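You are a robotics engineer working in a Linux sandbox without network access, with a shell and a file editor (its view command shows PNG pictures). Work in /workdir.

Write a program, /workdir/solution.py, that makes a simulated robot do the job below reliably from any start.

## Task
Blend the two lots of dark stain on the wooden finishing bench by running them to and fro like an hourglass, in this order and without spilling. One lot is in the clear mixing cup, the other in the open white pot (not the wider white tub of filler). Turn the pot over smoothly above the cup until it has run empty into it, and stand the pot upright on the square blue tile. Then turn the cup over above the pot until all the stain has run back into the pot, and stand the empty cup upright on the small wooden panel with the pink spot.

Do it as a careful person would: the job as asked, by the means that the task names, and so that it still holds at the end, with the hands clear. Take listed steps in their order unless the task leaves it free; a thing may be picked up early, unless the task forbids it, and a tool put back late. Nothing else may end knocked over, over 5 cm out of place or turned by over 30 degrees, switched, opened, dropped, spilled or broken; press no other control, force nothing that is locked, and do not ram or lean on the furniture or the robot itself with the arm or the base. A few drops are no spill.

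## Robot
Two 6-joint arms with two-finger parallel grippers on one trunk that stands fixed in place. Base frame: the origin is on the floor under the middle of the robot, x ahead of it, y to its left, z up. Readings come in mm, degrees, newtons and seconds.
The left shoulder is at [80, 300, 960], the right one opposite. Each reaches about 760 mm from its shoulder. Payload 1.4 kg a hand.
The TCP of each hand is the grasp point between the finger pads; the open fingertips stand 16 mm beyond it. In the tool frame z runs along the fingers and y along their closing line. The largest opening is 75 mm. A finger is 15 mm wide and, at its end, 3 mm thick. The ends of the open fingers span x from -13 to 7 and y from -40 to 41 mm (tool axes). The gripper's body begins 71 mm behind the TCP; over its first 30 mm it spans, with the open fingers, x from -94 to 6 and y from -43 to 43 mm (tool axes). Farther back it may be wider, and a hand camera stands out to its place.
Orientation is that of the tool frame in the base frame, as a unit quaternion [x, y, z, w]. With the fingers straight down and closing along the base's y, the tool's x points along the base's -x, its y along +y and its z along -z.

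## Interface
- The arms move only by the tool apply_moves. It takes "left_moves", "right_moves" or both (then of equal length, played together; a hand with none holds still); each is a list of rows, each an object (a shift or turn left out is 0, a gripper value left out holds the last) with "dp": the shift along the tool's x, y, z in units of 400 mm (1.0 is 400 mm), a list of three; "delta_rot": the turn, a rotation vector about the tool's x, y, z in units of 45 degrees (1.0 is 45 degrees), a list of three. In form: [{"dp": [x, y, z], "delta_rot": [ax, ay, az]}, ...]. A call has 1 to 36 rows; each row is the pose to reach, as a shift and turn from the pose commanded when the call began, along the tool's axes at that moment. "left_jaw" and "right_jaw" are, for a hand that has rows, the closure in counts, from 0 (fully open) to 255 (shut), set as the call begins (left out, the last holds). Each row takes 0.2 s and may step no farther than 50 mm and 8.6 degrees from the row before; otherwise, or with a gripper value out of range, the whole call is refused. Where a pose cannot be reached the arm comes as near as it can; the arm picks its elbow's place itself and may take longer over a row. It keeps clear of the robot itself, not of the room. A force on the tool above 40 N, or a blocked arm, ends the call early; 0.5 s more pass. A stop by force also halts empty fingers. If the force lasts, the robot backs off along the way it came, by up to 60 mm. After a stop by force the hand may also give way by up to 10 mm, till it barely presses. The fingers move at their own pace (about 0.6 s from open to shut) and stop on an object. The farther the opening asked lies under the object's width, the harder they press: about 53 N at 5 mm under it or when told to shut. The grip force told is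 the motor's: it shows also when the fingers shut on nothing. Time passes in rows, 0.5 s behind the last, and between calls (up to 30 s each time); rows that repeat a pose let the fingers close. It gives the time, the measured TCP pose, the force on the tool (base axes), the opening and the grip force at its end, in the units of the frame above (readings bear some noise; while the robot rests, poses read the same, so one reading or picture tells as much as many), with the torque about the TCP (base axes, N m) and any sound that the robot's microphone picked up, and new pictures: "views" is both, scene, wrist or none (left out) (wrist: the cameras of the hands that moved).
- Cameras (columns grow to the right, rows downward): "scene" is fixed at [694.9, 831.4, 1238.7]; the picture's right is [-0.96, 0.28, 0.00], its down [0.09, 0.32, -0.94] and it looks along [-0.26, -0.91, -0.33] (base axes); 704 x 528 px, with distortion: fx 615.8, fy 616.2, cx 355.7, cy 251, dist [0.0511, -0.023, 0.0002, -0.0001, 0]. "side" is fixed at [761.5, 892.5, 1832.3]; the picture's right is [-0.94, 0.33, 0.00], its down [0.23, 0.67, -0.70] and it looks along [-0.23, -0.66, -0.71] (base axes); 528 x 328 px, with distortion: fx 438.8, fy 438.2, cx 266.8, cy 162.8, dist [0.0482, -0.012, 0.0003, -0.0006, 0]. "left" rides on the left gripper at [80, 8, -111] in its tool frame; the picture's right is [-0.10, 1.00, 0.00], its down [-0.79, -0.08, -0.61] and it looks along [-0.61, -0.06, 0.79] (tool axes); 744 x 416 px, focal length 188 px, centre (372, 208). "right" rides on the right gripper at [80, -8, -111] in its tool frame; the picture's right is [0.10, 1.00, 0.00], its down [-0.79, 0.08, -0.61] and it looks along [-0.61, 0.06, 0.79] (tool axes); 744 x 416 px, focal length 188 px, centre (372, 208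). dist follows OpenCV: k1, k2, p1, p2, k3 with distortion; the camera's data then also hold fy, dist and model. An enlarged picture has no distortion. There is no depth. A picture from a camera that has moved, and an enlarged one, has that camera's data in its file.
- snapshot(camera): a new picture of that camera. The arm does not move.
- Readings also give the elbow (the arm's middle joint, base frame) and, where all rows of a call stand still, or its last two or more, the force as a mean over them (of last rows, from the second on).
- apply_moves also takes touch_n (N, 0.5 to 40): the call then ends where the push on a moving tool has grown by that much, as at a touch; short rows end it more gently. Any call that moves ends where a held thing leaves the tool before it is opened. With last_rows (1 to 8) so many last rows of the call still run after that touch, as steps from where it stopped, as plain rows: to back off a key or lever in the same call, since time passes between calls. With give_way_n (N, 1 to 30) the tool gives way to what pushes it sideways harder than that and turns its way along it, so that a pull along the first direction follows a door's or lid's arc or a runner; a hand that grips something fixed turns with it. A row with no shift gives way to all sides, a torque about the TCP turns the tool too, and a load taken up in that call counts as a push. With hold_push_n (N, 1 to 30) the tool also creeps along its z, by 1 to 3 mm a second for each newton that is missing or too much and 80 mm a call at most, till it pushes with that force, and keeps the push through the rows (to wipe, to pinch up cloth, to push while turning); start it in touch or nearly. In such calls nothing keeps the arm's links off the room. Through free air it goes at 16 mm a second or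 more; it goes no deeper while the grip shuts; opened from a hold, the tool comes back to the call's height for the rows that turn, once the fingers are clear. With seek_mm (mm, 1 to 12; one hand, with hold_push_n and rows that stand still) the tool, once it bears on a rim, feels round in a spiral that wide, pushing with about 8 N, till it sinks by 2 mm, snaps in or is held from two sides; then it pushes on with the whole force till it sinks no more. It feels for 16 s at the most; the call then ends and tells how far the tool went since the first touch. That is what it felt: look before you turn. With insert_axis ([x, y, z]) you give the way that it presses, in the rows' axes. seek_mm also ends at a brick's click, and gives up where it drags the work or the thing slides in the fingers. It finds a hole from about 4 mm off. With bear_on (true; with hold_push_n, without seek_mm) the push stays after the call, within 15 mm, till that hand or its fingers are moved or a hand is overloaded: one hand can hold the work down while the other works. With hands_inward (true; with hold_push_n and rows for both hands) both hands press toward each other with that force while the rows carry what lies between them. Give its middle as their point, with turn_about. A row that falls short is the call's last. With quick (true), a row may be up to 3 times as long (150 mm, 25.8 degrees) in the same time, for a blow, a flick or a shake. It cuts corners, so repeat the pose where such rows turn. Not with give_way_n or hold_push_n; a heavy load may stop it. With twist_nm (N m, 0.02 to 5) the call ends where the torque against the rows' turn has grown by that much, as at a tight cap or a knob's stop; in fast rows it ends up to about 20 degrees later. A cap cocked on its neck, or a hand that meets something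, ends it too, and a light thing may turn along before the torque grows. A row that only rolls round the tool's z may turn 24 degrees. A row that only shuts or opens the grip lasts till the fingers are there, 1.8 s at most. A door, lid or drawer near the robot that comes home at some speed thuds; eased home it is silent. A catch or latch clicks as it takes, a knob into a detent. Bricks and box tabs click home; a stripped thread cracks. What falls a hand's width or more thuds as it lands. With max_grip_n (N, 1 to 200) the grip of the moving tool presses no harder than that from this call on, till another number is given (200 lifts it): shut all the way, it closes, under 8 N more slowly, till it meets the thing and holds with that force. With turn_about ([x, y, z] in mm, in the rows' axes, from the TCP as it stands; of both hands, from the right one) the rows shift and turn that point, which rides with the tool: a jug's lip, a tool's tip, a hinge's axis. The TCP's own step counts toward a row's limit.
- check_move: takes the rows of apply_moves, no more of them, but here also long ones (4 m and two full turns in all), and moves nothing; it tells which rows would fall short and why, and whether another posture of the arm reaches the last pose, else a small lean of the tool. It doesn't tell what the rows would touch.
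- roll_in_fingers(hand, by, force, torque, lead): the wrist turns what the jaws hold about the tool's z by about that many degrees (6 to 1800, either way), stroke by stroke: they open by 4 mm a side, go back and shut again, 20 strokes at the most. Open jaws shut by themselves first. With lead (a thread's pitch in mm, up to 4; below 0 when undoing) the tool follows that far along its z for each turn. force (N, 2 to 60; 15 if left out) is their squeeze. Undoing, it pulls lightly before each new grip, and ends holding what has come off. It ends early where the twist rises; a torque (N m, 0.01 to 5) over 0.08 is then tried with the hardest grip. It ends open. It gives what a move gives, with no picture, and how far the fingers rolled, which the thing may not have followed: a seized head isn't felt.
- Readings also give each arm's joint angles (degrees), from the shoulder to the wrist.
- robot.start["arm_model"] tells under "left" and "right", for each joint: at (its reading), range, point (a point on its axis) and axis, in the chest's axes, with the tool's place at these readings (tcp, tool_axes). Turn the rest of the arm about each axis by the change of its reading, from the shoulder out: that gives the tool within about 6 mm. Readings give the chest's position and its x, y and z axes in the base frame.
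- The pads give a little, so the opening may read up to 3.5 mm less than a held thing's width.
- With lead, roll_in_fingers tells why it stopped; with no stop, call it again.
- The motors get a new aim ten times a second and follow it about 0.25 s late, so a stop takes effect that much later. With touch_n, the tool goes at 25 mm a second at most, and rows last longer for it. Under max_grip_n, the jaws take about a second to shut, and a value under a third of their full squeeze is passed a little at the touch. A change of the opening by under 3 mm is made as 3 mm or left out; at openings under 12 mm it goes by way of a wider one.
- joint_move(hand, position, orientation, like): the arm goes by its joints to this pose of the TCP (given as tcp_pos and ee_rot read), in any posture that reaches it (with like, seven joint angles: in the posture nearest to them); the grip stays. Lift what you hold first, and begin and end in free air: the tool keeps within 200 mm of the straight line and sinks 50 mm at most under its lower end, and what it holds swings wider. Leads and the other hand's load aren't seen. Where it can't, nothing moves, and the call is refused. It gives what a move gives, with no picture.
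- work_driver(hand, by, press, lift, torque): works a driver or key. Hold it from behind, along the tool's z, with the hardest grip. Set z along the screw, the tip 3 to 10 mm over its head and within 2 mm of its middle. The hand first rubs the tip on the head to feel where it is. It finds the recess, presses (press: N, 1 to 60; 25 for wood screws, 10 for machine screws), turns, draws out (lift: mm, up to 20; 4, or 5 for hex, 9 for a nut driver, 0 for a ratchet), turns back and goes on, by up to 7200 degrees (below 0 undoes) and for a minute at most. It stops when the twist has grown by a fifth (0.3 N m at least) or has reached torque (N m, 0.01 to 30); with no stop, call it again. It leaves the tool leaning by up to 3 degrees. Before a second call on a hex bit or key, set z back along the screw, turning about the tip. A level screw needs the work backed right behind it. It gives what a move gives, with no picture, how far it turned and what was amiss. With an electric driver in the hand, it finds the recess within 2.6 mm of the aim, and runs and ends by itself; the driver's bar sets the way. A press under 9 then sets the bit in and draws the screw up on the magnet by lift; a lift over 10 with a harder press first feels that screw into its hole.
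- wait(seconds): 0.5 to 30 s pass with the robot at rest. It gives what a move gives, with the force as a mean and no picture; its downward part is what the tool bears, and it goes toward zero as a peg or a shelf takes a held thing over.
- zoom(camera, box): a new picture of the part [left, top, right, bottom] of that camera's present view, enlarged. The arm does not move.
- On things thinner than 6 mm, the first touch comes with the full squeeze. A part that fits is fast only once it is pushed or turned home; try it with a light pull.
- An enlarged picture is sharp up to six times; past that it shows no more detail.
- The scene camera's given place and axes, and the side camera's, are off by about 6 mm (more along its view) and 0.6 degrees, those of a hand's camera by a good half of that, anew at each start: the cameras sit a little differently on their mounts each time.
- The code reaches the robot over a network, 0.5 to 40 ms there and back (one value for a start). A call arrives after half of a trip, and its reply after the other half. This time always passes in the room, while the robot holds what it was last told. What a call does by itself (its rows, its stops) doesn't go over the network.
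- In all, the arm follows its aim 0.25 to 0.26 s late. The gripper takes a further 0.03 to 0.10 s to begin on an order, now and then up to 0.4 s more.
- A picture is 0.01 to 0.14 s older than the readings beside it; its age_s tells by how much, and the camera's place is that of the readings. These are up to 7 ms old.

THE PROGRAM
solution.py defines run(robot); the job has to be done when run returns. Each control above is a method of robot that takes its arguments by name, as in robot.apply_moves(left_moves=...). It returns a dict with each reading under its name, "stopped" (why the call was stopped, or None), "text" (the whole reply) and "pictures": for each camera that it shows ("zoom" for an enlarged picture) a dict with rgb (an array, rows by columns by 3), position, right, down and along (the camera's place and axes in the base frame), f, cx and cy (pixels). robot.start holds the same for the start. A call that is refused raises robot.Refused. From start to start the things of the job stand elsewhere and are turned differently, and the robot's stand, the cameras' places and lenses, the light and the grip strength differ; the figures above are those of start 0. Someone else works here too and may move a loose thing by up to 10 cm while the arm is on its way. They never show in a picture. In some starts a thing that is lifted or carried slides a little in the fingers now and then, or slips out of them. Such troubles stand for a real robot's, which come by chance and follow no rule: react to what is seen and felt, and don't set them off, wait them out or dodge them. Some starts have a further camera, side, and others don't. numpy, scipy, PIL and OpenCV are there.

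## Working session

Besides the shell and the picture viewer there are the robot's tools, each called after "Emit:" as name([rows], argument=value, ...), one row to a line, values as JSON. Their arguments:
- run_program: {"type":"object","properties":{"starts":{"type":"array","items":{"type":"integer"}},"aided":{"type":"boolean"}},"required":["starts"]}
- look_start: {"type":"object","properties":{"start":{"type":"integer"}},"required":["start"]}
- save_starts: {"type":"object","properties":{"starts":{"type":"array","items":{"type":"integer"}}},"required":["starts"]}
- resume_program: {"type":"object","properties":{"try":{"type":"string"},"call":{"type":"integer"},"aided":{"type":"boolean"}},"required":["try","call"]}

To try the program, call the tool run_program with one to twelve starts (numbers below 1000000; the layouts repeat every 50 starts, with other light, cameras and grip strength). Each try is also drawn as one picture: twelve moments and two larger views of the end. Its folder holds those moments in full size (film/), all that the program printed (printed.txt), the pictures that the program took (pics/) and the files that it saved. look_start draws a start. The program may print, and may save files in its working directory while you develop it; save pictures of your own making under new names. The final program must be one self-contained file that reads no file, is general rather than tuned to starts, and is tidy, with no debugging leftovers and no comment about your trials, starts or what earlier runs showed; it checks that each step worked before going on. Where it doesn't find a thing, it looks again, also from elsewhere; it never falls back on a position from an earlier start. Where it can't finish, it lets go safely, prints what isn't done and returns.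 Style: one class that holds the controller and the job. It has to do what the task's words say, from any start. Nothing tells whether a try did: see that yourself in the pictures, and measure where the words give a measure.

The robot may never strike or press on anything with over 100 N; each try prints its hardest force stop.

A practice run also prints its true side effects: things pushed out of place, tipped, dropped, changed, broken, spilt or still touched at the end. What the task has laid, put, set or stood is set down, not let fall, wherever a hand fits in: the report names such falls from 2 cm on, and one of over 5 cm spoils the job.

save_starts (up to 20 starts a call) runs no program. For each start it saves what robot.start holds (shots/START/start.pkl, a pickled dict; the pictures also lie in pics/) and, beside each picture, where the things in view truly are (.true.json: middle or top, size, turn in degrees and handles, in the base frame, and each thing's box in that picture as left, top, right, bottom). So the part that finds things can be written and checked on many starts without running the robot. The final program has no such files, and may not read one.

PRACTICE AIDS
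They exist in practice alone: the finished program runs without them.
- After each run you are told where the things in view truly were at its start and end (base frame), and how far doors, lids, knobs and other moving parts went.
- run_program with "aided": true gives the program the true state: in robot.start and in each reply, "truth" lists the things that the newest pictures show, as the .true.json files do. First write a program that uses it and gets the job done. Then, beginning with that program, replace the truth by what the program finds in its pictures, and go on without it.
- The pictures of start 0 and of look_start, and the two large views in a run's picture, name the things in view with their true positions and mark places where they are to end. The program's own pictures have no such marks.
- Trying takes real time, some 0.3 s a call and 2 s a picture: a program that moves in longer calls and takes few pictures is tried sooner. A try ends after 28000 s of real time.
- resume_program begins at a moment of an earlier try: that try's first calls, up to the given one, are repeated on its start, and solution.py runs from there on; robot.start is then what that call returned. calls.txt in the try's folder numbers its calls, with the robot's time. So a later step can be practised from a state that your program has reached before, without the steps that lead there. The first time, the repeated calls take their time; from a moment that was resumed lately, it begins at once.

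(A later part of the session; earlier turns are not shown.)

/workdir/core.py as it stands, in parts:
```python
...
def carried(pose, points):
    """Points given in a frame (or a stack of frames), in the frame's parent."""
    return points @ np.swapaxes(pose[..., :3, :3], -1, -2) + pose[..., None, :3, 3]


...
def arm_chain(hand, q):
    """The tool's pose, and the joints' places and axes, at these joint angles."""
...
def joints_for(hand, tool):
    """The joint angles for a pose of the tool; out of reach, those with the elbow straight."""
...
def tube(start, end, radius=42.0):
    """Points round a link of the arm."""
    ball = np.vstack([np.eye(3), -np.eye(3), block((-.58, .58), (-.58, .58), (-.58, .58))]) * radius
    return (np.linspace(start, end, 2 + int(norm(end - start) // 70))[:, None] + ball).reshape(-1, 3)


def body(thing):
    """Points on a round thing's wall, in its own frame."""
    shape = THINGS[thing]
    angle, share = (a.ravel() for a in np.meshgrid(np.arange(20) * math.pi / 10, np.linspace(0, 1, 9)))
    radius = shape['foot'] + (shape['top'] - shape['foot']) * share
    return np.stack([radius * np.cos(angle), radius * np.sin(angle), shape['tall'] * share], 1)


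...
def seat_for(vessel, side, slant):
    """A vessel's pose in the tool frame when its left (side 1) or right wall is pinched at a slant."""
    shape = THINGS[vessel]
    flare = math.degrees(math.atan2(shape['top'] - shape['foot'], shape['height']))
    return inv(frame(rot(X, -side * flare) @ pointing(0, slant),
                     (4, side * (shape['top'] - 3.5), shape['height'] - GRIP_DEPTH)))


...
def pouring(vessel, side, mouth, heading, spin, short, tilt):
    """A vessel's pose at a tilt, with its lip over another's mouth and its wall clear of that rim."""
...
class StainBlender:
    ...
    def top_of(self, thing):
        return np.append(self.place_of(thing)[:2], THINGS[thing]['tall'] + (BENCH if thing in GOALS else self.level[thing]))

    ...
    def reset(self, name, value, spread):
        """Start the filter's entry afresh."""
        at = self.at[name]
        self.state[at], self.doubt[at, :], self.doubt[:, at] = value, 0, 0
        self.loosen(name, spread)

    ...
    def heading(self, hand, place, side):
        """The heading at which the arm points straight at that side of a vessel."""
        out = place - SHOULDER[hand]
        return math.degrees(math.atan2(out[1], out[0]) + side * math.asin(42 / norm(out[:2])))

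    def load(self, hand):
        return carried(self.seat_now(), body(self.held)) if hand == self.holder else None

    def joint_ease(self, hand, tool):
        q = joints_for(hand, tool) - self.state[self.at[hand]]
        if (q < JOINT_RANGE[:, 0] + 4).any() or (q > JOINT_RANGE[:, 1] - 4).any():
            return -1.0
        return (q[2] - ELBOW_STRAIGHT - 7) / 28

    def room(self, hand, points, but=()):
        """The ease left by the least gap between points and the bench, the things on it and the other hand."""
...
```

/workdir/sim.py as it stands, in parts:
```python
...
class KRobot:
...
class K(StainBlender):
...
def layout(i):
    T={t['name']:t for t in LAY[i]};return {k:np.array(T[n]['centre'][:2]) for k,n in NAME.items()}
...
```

```bash
cd /workdir; for d in runs/011_start* runs/010*; do echo -n "$d: "; grep -o 'PICK [a-z]* [a-z]* side [-0-9]* slant [0-9]*\| w[0-9.]* seat\[[-0-9 ]*\]\|letgo\|POUR' $d/log.txt $d/printed.txt -h | sed 's/PICK \(.\)[a-z]* /\n   \1 /; s/side //; s/slant //; s/ seat\[ */[/' | tr '\n' ' ' | sed 's/    /\n   /g; s/  */ /g'; echo; done | cut -c1-260
```

```text
runs/011_start0: 
 r pot 1 20 w7.8[-1 -4 0 -3 2 1] w7.8[-1 -4 0 -3 2 1] POUR w7.8[0 -4 0 -1 3 0] w7.8[-1 -4 0 -1 3 1] w7.3[-2 -4 0 -2 2 1] w6.1[-1 -8 -1 0 2 4] w6.1[-1 -9 -1 -1 2 3] letgo
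 r cup -1 32 w6.3[3 -1 1 -3 1 2] w6.3[2 -1 1 -3 2 2] POUR w5.5[4 -3 1 -3 2 3] w5.5[5 -2 2 -3 2 5] w4.8[5 -1 3 -2 1 6] w4.8[4 -4 3 -2 1 5] w4.8[3 -4 3 -2 0 5] letgo
 l cup -1 32 w5.7[-2 -1 1 0 -1 -1] w5.7[-2 -1 3 1 -1 0] w5.7[-1 -1 3 0 -2 0] w5.7[-2 -1 2 0 -2 0] letgo 
runs/011_start1: 
 r pot 1 20 w9.4[2 -1 -1 0 3 -2] w6.5[0 -6 -2 0 2 1] POUR w6.0[0 -7 -2 1 2 2] w6.0[0 -7 -3 2 1 3] w4.9[1 -7 -5 6 -2 2] w4.9[-2 -6 -4 6 -2 4] w4.7[-2 -6 -5 6 -2 5] letgo
 r cup -1 32 w6.0[0 -1 1 -1 -1 0] w6.0[0 -2 1 -1 -1 1] POUR POUR 
runs/011_start10: 
 l cup -1 32 w6.5[-1 0 2 -1 0 0] w6.5[-1 -1 3 -1 0 0] w6.5[-1 -1 3 -2 0 0] w6.5[-1 -1 3 -1 -1 1] letgo
 r pot 1 32 w7.5[-1 0 -1 -2 0 0] w7.5[-1 1 -1 -1 0 1] POUR w7.5[-1 1 -1 -2 0 1] w7.3[-1 1 -1 -2 0 1] w7.0[-1 1 -1 -2 1 1] w7.0[-2 0 -1 -3 2 1] w7.0[-2 0 -1 -3 1 1] letgo
 r cup 1 20 w8.6[1 -1 -3 -1 1 0] w8.3[0 0 -1 0 1 1] POUR w8.3[-1 -1 -2 0 1 1] w8.3[0 0 -1 0 1 1] w7.8[1 0 -2 1 1 1] w7.8[0 -1 -2 1 1 1] w7.5[0 -1 -2 1 1 1] letgo
 l cup 1 32 w5.7[-1 1 -1 -1 -1 1] w5.5[-1 1 -1 0 0 2] w5.5[1 2 0 -1 1 -1] w5.5[1 1 -1 -1 1 0] letgo 
runs/011_start11: 
 r pot 1 15 w7.0[-2 -4 -1 -3 1 2] w7.0[-2 -5 -1 -3 2 2] POUR w4.1[-3 -10 -2 -1 1 6] w3.8[-3 -10 -2 1 1 7] w3.8[-4 -10 -3 0 0 7] w3.8[-4 -11 -3 0 -1 7] w3.8[-4 -11 -3 0 -1 7] letgo
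 r cup -1 15 w8.7[-1 0 0 -2 -2 -1] 
runs/011_start12: 
 l cup -1 32 
runs/011_start13: 
 r pot 1 15 w8.1[-2 -5 -1 -3 2 3] w5.1[-5 -12 -3 -2 1 7] POUR w5.1[-5 -12 -3 -1 0 8] w4.3[-6 -15 -4 0 0 10] w4.3[-6 -14 -4 0 0 9] w4.3[-5 -14 -4 0 0 9] w4.3[-6 -14 -3 0 0 9] letgo
 r cup -1 32 w7.3[1 -2 2 -2 -2 2] w6.8[1 -2 3 -3 -2 2] POUR w5.1[-1 -12 4 -2 0 3] w5.1[-1 -11 5 -1 -1 4] w4.6[-2 -11 4 -3 -1 2] w4.6[0 -11 4 -3 -2 4] w4.6[0 -11 5 -3 -2 5] letgo
 l cup -1 32 w5.7[1 1 4 -2 -2 3] w5.7[1 1 4 -3 -2 3] w5.7[1 1 4 -3 -1 2] w5.7[2 1 4 -3 -1 3] letgo 
runs/011_start2: 
 l cup 1 32 w5.2[-3 -2 -3 -4 2 3] w5.2[-3 -2 -3 -3 2 4] w5.2[-2 -1 -2 -3 2 3] w5.2[-2 -1 -3 -3 2 4] letgo
 l pot 1 20 w8.0[0 -4 0 -2 2 0] 
runs/011_start4: 
 r pot 1 15 w7.5[0 -2 0 -1 0 0] w5.1[-3 -8 -2 0 -1 5] POUR w5.1[-3 -8 -3 -1 -2 5] w5.1[-3 -8 -3 -1 -1 5] w4.6[-3 -10 -4 0 0 6] w4.6[-4 -10 -3 3 0 7] w4.6[-4 -10 -4 2 1 7] letgo
 r cup -1 26 w8.2[-1 -1 1 -1 -2 0] w5.8[1 -7 2 -1 -1 2] POUR w5.8[1 -7 2 0 -1 3] w5.8[1 -8 2 -1 0 2] w5.1[0 -7 3 0 0 3] w5.1[1 -8 2 0 0 3] w5.1[1 -8 3 1 0 4] letgo
 l cup -1 32 w5.4[-1 -1 2 0 -4 1] w5.4[-1 -1 2 0 -5 1] w5.4[-1 -2 3 -1 -5 1] w5.4[-1 -2 3 -1 -5 2] letgo 
runs/011_start5: 
 l cup 1 32 w8.4[2 0 -1 0 -1 -2] w8.4[2 -1 -1 -1 -1 -2] w8.4[3 -1 -1 0 0 -2] w7.3[2 -3 -2 -1 0 -1] letgo
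 r pot 1 26 w8.0[-1 0 0 0 -1 1] 
runs/011_start6: 
 r pot 1 20 w8.2[2 0 0 1 3 -1] w8.2[2 0 0 1 3 -1] POUR w8.2[1 0 -1 1 2 -1] w8.2[1 0 -1 2 2 0] w7.6[1 -1 -2 1 1 -1] w6.8[0 -3 -1 1 1 0] w6.5[-1 -4 -1 0 0 0] letgo
 r cup 1 15 w9.2[2 -1 -1 0 1 -2] w8.9[2 -1 -1 0 1 -2] POUR w8.0[1 -5 -2 -1 1 -1] w8.0[1 1 -1 -2 1 0] w7.4[1 -1 -2 -4 1 -2] w7.3[1 -3 -2 0 1 0] w7.3[2 -4 -2 0 1 0] letgo
 l cup -1 32 w5.3[2 2 6 -2 0 5] w5.3[3 3 5 -1 1 6] w5.3[1 0 5 -2 0 4] w5.2[2 0 5 -2 0 4] letgo 
runs/011_start7: 
 r pot 1 15 w8.2[-1 -2 -1 -2 1 2] w8.2[-2 -2 0 -2 2 2] POUR w6.2[-4 -6 -1 -2 1 4] w6.2[-3 -9 -1 -2 1 4] w6.1[-3 -7 -3 1 2 5] w4.9[-6 -1 -1 5 2 5] w4.9[-6 2 -3 7 0 5] letgo
 r pot 1 32 w5.7[-2 0 -1 -2 0 2] w5.6[-2 0 0 -1 0 2] w5.6[-3 0 -1 -2 0 3] w5.6[-2 0 -1 -2 0 3] letgo
 r cup 1 26 w6.6[-1 -1 1 -5 1 -1] w6.6[-2 -1 0 -6 0 0] POUR w4.8[-3 1 -2 -5 0 1] w4.8[-1 -3 -3 -2 -1 4] w3.8[-1 -5 -5 0 -1 6] w3.8[-1 -7 -4 1 -1 7] w3.8[-1 -8 -4 2 -1 7] letgo
 l cup -1 32 w6.0[-1 1 2 -1 -2 0] w5.9[-2 1 1 0 -3 -1] w5.6[-2 -2 1 -1 -1 -1] w5.6[-1 -2 1 -2 -1 -1] letgo 
runs/011_start8: 
 r pot -1 15 w6.4[6 2 3 2 1 1] w6.4[6 5 6 -1 0 2] POUR w6.4[7 2 4 1 1 3] w6.4[7 -6 5 -2 1 1] w6.2[8 -8 4 -5 0 1] w6.0[8 -8 5 -5 0 0] w6.0[7 -8 5 -4 0 0] letgo
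 r cup -1 32 w5.7[1 -2 4 -1 1 3] w5.7[1 -3 3 -1 1 3] POUR w5.7[4 0 1 -1 1 4] w5.7[2 -3 3 -1 1 3] w5.2[1 -1 5 0 1 5] w5.2[1 -2 5 1 1 5] w5.2[1 -3 5 0 0 5] letgo
 l cup -1 32 w5.5[4 4 2 -5 0 2] w5.5[3 1 5 -2 0 6] w5.5[1 -2 6 -1 0 6] w5.5[1 -1 6 0 0 7] letgo 
runs/010_start3: 
 r pot 1 20 w6.5[-2 -5 -2 -2 1 2] w6.5[-2 -5 -2 -3 1 3] POUR w6.1[-2 -6 -2 -3 1 2] w6.1[-1 -6 -2 -2 2 2] w5.8[0 -7 -3 -2 3 2] w5.8[-2 -6 -3 -3 2 2] w5.8[-2 -6 -3 -3 2 3] letgo
 r cup -1 32 w6.5[1 0 2 -1 -1 1] w6.5[1 0 1 0 -1 2] POUR w6.5[1 0 1 -1 0 1] w6.5[1 0 1 -1 0 1] w5.8[1 0 1 0 -1 2] w5.8[1 0 1 -1 -1 2] w5.8[1 -1 2 0 -1 2] letgo
 l cup 1 32 w4.8[0 0 -4 0 2 3] w4.8[0 1 -4 0 2 3] w4.8[1 1 -4 0 2 3] w4.8[1 0 -5 0 2 3] letgo grep: runs/010_start3/log.txt: No such file or directory
```

```bash
cd /workdir
cat > t6.py <<'E'
from sim import *
def why(b,hand,tools,load,but,lbut):
    qs=np.array([joints_for(hand,t) for t in tools])
    je=min(b.joint_ease(hand,t) for t in tools)
    wr=np.vstack([tube(*arm_chain(hand,q)[1][3:5]) for q in qs])
    return 'j%.1f h%.1f w%.1f l%.1f'%(je,b.room(hand,carried(np.array(tools),HAND_POINTS),but),b.room(hand,wr,but),b.room(hand,carried(np.array(tools),load),but+lbut))
for i in map(int,sys.argv[1:]):
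    lay=layout(i);b=K(KRobot(),lay);b.reset('pot',[*lay['tile'],0],(1,1,1));b.level['pot']=857
    print(i,lay['tile'],lay['can'])
    for side in (1,-1):
      for slant in (44,32,20):
        seat=seat_for('cup',side,slant);mouth=b.top_of('pot');out=[]
        for off in (-45,-30,-15,0,15,30):
            best=None
            for spin in (0,-12,-27):
                way=(b.heading('right',mouth,side)+off,spin,0)
                T=lambda t:pouring('cup',side,mouth,*way,t)@inv(seat)
                ts=[t for t in range(91,140,3) if b.joint_ease('right',T(t))>0]
                if ts and (best is None or ts[-1]>best[0]): best=(ts[-1],spin,why(b,'right',[T(t) for t in np.linspace(0,ts[-1],8)],carried(seat,body('cup')),('cup',),('pot',)))
            out.append('%d/%d %s'%best if best else '-')
        print(' ',side,slant,' | '.join(o.ljust(27) for o in out))
E
python3 t6.py 1 9 31 12
```

```text
1 [ 617. -198.] [ 560. -330.]
  1 44 121/0 j-0.2 h-1.2 w1.3 l3.1 | 118/0 j-0.2 h-1.0 w-0.4 l3.3 | 112/0 j-0.2 h-1.1 w-1.3 l3.5 | 115/-27 j-0.2 h-0.3 w-0.4 l3.1 | 109/-12 j-0.2 h0.1 w-0.8 l3.1 | -                          
  1 32 124/0 j-0.2 h-0.7 w2.6 l3.0 | 121/0 j-0.2 h-1.2 w0.8 l3.1 | 118/-27 j0.9 h-0.7 w-0.3 l3.1 | 121/-27 j1.5 h-0.4 w-0.6 l2.8 | 124/-27 j-0.2 h0.1 w-0.4 l2.6 | 100/0 j0.9 h-0.1 w-0.8 l3.0
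  1 20 124/0 j-0.2 h-0.1 w3.6 l3.0 | 121/0 j1.0 h-0.7 w2.1 l3.1  | 121/-27 j1.8 h-1.0 w0.2 l3.0 | 127/-27 j2.1 h-0.9 w-0.3 l2.6 | 133/-27 j1.1 h-0.5 w-0.4 l2.4 | 121/-12 j1.3 h-0.3 w-0.7 l2.6
  -1 44 -                           | -                           | 109/-12 j-0.2 h0.5 w3.5 l-0.9 | 115/-27 j-0.2 h1.2 w3.8 l0.1 | 112/0 j-0.2 h0.8 w3.5 l1.1  | 118/0 j-0.2 h0.4 w3.5 l1.8 
  -1 32 -                           | 100/0 j0.9 h0.2 w3.4 l-1.2  | 124/-27 j-0.2 h0.6 w3.9 l-0.9 | 121/-27 j1.5 h0.8 w3.9 l0.1 | 118/-27 j0.9 h0.2 w3.5 l1.1 | 121/0 j-0.2 h-0.3 w2.6 l1.8
  -1 20 -                           | 121/-12 j1.3 h0.3 w3.8 l-1.2 | 133/-27 j1.1 h0.6 w3.2 l-0.9 | 127/-27 j2.1 h0.4 w3.2 l0.1 | 121/-27 j1.8 h-0.6 w3.0 l1.1 | 121/0 j1.0 h-0.8 w1.8 l1.8 
9 [ 631. -206.] [ 610. -330.]
  1 44 121/0 j-0.2 h-0.8 w2.5 l2.3 | 118/0 j-0.2 h-1.4 w1.0 l2.5 | 112/0 j-0.2 h-1.3 w0.1 l2.9 | 115/-27 j-0.2 h-0.6 w-0.4 l2.6 | 109/-12 j-0.2 h-0.6 w-0.6 l2.6 | -                          
  1 32 127/0 j-0.2 h0.2 w3.1 l2.0  | 121/0 j-0.2 h-1.0 w2.2 l2.4 | 118/-27 j0.6 h-1.2 w0.0 l2.5 | 121/-27 j1.3 h-1.1 w-0.2 l2.2 | 124/-27 j-0.2 h-0.6 w0.0 l2.0 | 100/0 j0.6 h-0.4 w-0.4 l2.6
  1 20 124/0 j-0.2 h1.1 w3.6 l2.1  | 121/0 j0.7 h-0.2 w3.2 l2.4  | 121/-27 j1.7 h-1.3 w0.9 l2.3 | 127/-27 j1.9 h-1.0 w-0.3 l2.0 | 133/-27 j0.9 h-0.8 w-0.3 l1.7 | 121/-12 j1.0 h-0.6 w-0.4 l1.9
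  -1 44 -                           | -                           | 109/-12 j-0.2 h0.1 w3.5 l-1.4 | 115/-27 j-0.2 h0.3 w3.8 l-1.4 | 112/0 j-0.2 h0.9 w3.5 l-0.3 | 118/0 j-0.2 h0.8 w3.5 l0.6 
  -1 32 -                           | 100/0 j0.6 h0.2 w3.4 l-1.4  | 124/-27 j-0.2 h0.2 w3.9 l-1.3 | 121/-27 j1.3 h0.4 w4.1 l-1.4 | 118/-27 j0.6 h0.9 w3.6 l-0.3 | 121/0 j-0.2 h0.2 w2.9 l0.6 
  -1 20 -                           | 121/-12 j1.0 h0.3 w3.8 l-1.4 | 133/-27 j0.9 h0.3 w3.7 l-1.3 | 127/-27 j1.9 h0.5 w3.2 l-1.4 | 121/-27 j1.7 h0.6 w3.0 l-0.3 | 121/0 j0.7 h-0.1 w2.5 l0.6 
31 [ 630. -205.] [ 560. -330.]
  1 44 121/0 j-0.2 h-1.3 w0.8 l3.1 | 118/0 j-0.2 h-1.0 w-0.9 l3.2 | 112/0 j-0.2 h-1.3 w-1.2 l3.4 | 115/-27 j-0.2 h-0.2 w-0.4 l3.0 | 109/-12 j-0.2 h0.4 w-0.6 l2.9 | -                          
  1 32 127/0 j-0.2 h-0.9 w2.1 l2.8 | 121/0 j-0.2 h-1.4 w0.3 l3.0 | 118/-27 j0.6 h-0.7 w-0.3 l3.1 | 121/-27 j1.3 h-0.2 w-0.2 l2.8 | 124/-27 j-0.2 h0.6 w0.1 l2.6 | 100/0 j0.6 h0.2 w-0.5 l2.9 
  1 20 124/0 j-0.2 h-0.5 w3.1 l2.9 | 121/0 j0.7 h-1.1 w1.6 l3.0  | 121/-27 j1.7 h-0.7 w0.0 l2.9 | 127/-27 j1.9 h-0.7 w-0.4 l2.6 | 133/-27 j0.9 h-0.1 w-0.2 l2.4 | 121/-12 j1.0 h0.2 w-0.4 l2.6
  -1 44 -                           | -                           | 109/-12 j-0.2 h0.8 w3.5 l-0.6 | 115/-27 j-0.2 h1.3 w3.8 l0.5 | 112/0 j-0.2 h0.8 w3.5 l1.4  | 118/0 j-0.2 h0.4 w3.2 l2.1 
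  -1 32 -                           | 100/0 j0.6 h0.2 w3.4 l-1.2  | 124/-27 j-0.2 h0.7 w3.9 l-0.6 | 121/-27 j1.3 h0.5 w3.6 l0.5 | 118/-27 j0.6 h0.2 w3.5 l1.4 | 121/0 j-0.2 h-0.3 w2.3 l2.1
  -1 20 -                           | 121/-12 j1.0 h0.3 w3.7 l-1.1 | 133/-27 j0.9 h0.6 w3.2 l-0.6 | 127/-27 j1.9 h-0.0 w3.1 l0.5 | 121/-27 j1.7 h-0.8 w3.0 l1.4 | 121/0 j0.7 h-0.6 w1.8 l2.1 
12 [ 690. -246.] [ 610. -380.]
  1 44 124/0 j-0.2 h-1.1 w1.2 l3.5 | 118/0 j-0.2 h-0.9 w-0.6 l3.6 | 112/0 j-0.2 h-0.8 w-0.9 l3.6 | 109/-12 j-0.2 h-0.6 w-0.7 l3.6 | -                           | -                          
  1 32 127/0 j-0.2 h-0.8 w2.4 l3.3 | 121/0 j-0.2 h-1.2 w0.8 l3.6 | 118/-27 j-0.2 h-0.8 w-0.6 l3.6 | 121/-27 j-0.2 h-0.2 w-0.7 l3.3 | 106/0 j0.7 h-0.9 w-0.8 l3.6 | -                          
  1 20 124/0 j-0.2 h0.0 w3.6 l3.5  | 121/0 j-0.2 h-0.5 w2.0 l3.6 | 121/-27 j0.5 h-1.0 w-0.1 l3.5 | 124/-27 j1.0 h-0.6 w-0.3 l3.2 | 121/-12 j1.0 h-0.6 w-0.9 l3.2 | 109/0 j0.3 h-0.9 w-1.1 l3.3
  -1 44 -                           | -                           | -                           | 109/-12 j-0.2 h1.3 w3.7 l0.7 | 112/0 j-0.2 h0.8 w3.5 l1.7  | 118/0 j-0.2 h0.4 w2.7 l2.4 
  -1 32 -                           | -                           | 106/0 j0.7 h0.7 w3.6 l-0.3  | 121/-27 j-0.2 h0.4 w4.0 l0.7 | 118/-27 j-0.2 h0.0 w3.6 l1.7 | 121/0 j-0.2 h-0.3 w2.8 l2.4
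  -1 20 -                           | 109/0 j0.3 h0.3 w3.6 l-0.6  | 121/-12 j1.0 h0.6 w3.2 l-0.3 | 124/-27 j1.0 h-0.1 w3.2 l0.7 | 121/-27 j0.5 h-0.8 w3.0 l1.7 | 121/0 j-0.2 h-1.2 w1.8 l2.4
```

```bash
cd /workdir; cp core.py core_v1.py; python3 - <<'E'
import json
for t in json.load(open('shots/0/'+[f for f in __import__('os').listdir('shots/0') if 'scene' in f and 'true' in f][0])) if False else []: pass
import glob
f=[x for x in glob.glob('shots/0/**/*',recursive=True) if 'true' in x];print(f)
d=json.load(open([x for x in f if 'side' in x][0]));d=d if isinstance(d,list) else d.get('things',d)
for t in d:
    if 'can' in t['name'] or 'hood' in t['name']: print(t)
E
python3 - <<'E'
import cv2
im=cv2.imread('/workdir/runs/010_start3/film/11_235s.png') if False else None
import glob
f=sorted(glob.glob('/workdir/runs/010_start3/pics/*right.png'));print(f[:3])
a=cv2.imread(f[0]);g=sorted(glob.glob('/workdir/runs/010_start3/pics/*scene.png'));b=cv2.imread(g[0])
a=cv2.resize(a[0:210,150:450],None,fx=2.5,fy=2.5,interpolation=cv2.INTER_CUBIC);b=cv2.resize(b[100:310,180:400],None,fx=2.5,fy=2.5,interpolation=cv2.INTER_CUBIC)
cv2.imwrite('/workdir/v/can.png',cv2.hconcat([a,b]))
E
```

```text
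['shots/0/pics/000_side.true.json', 'shots/0/pics/000_scene.true.json', 'shots/0/pics/000_right.true.json', 'shots/0/pics/000_left.true.json']
{'name': 'spray can', 'centre': [560.0, -330.0, 933.0], 'size': [64.0, 64.0, 166.0], 'yaw': 90.0, 'tilt': 0, 'foot_top_z': [850.0, 1016.0], 'box': [196, 70, 219, 117]}
{'name': 'spray can button', 'centre': [560.0, -330.0, 1027.0], 'moves': 'slides', 'axis': [0.0, 0.0, -1.0], 'now': -0.0, 'shut_open': [0.0, 4.0], 'box': [202, 66, 207, 72]}
['/workdir/runs/010_start3/pics/000_right.png', '/workdir/runs/010_start3/pics/006_right.png', '/workdir/runs/010_start3/pics/013_right.png']
```

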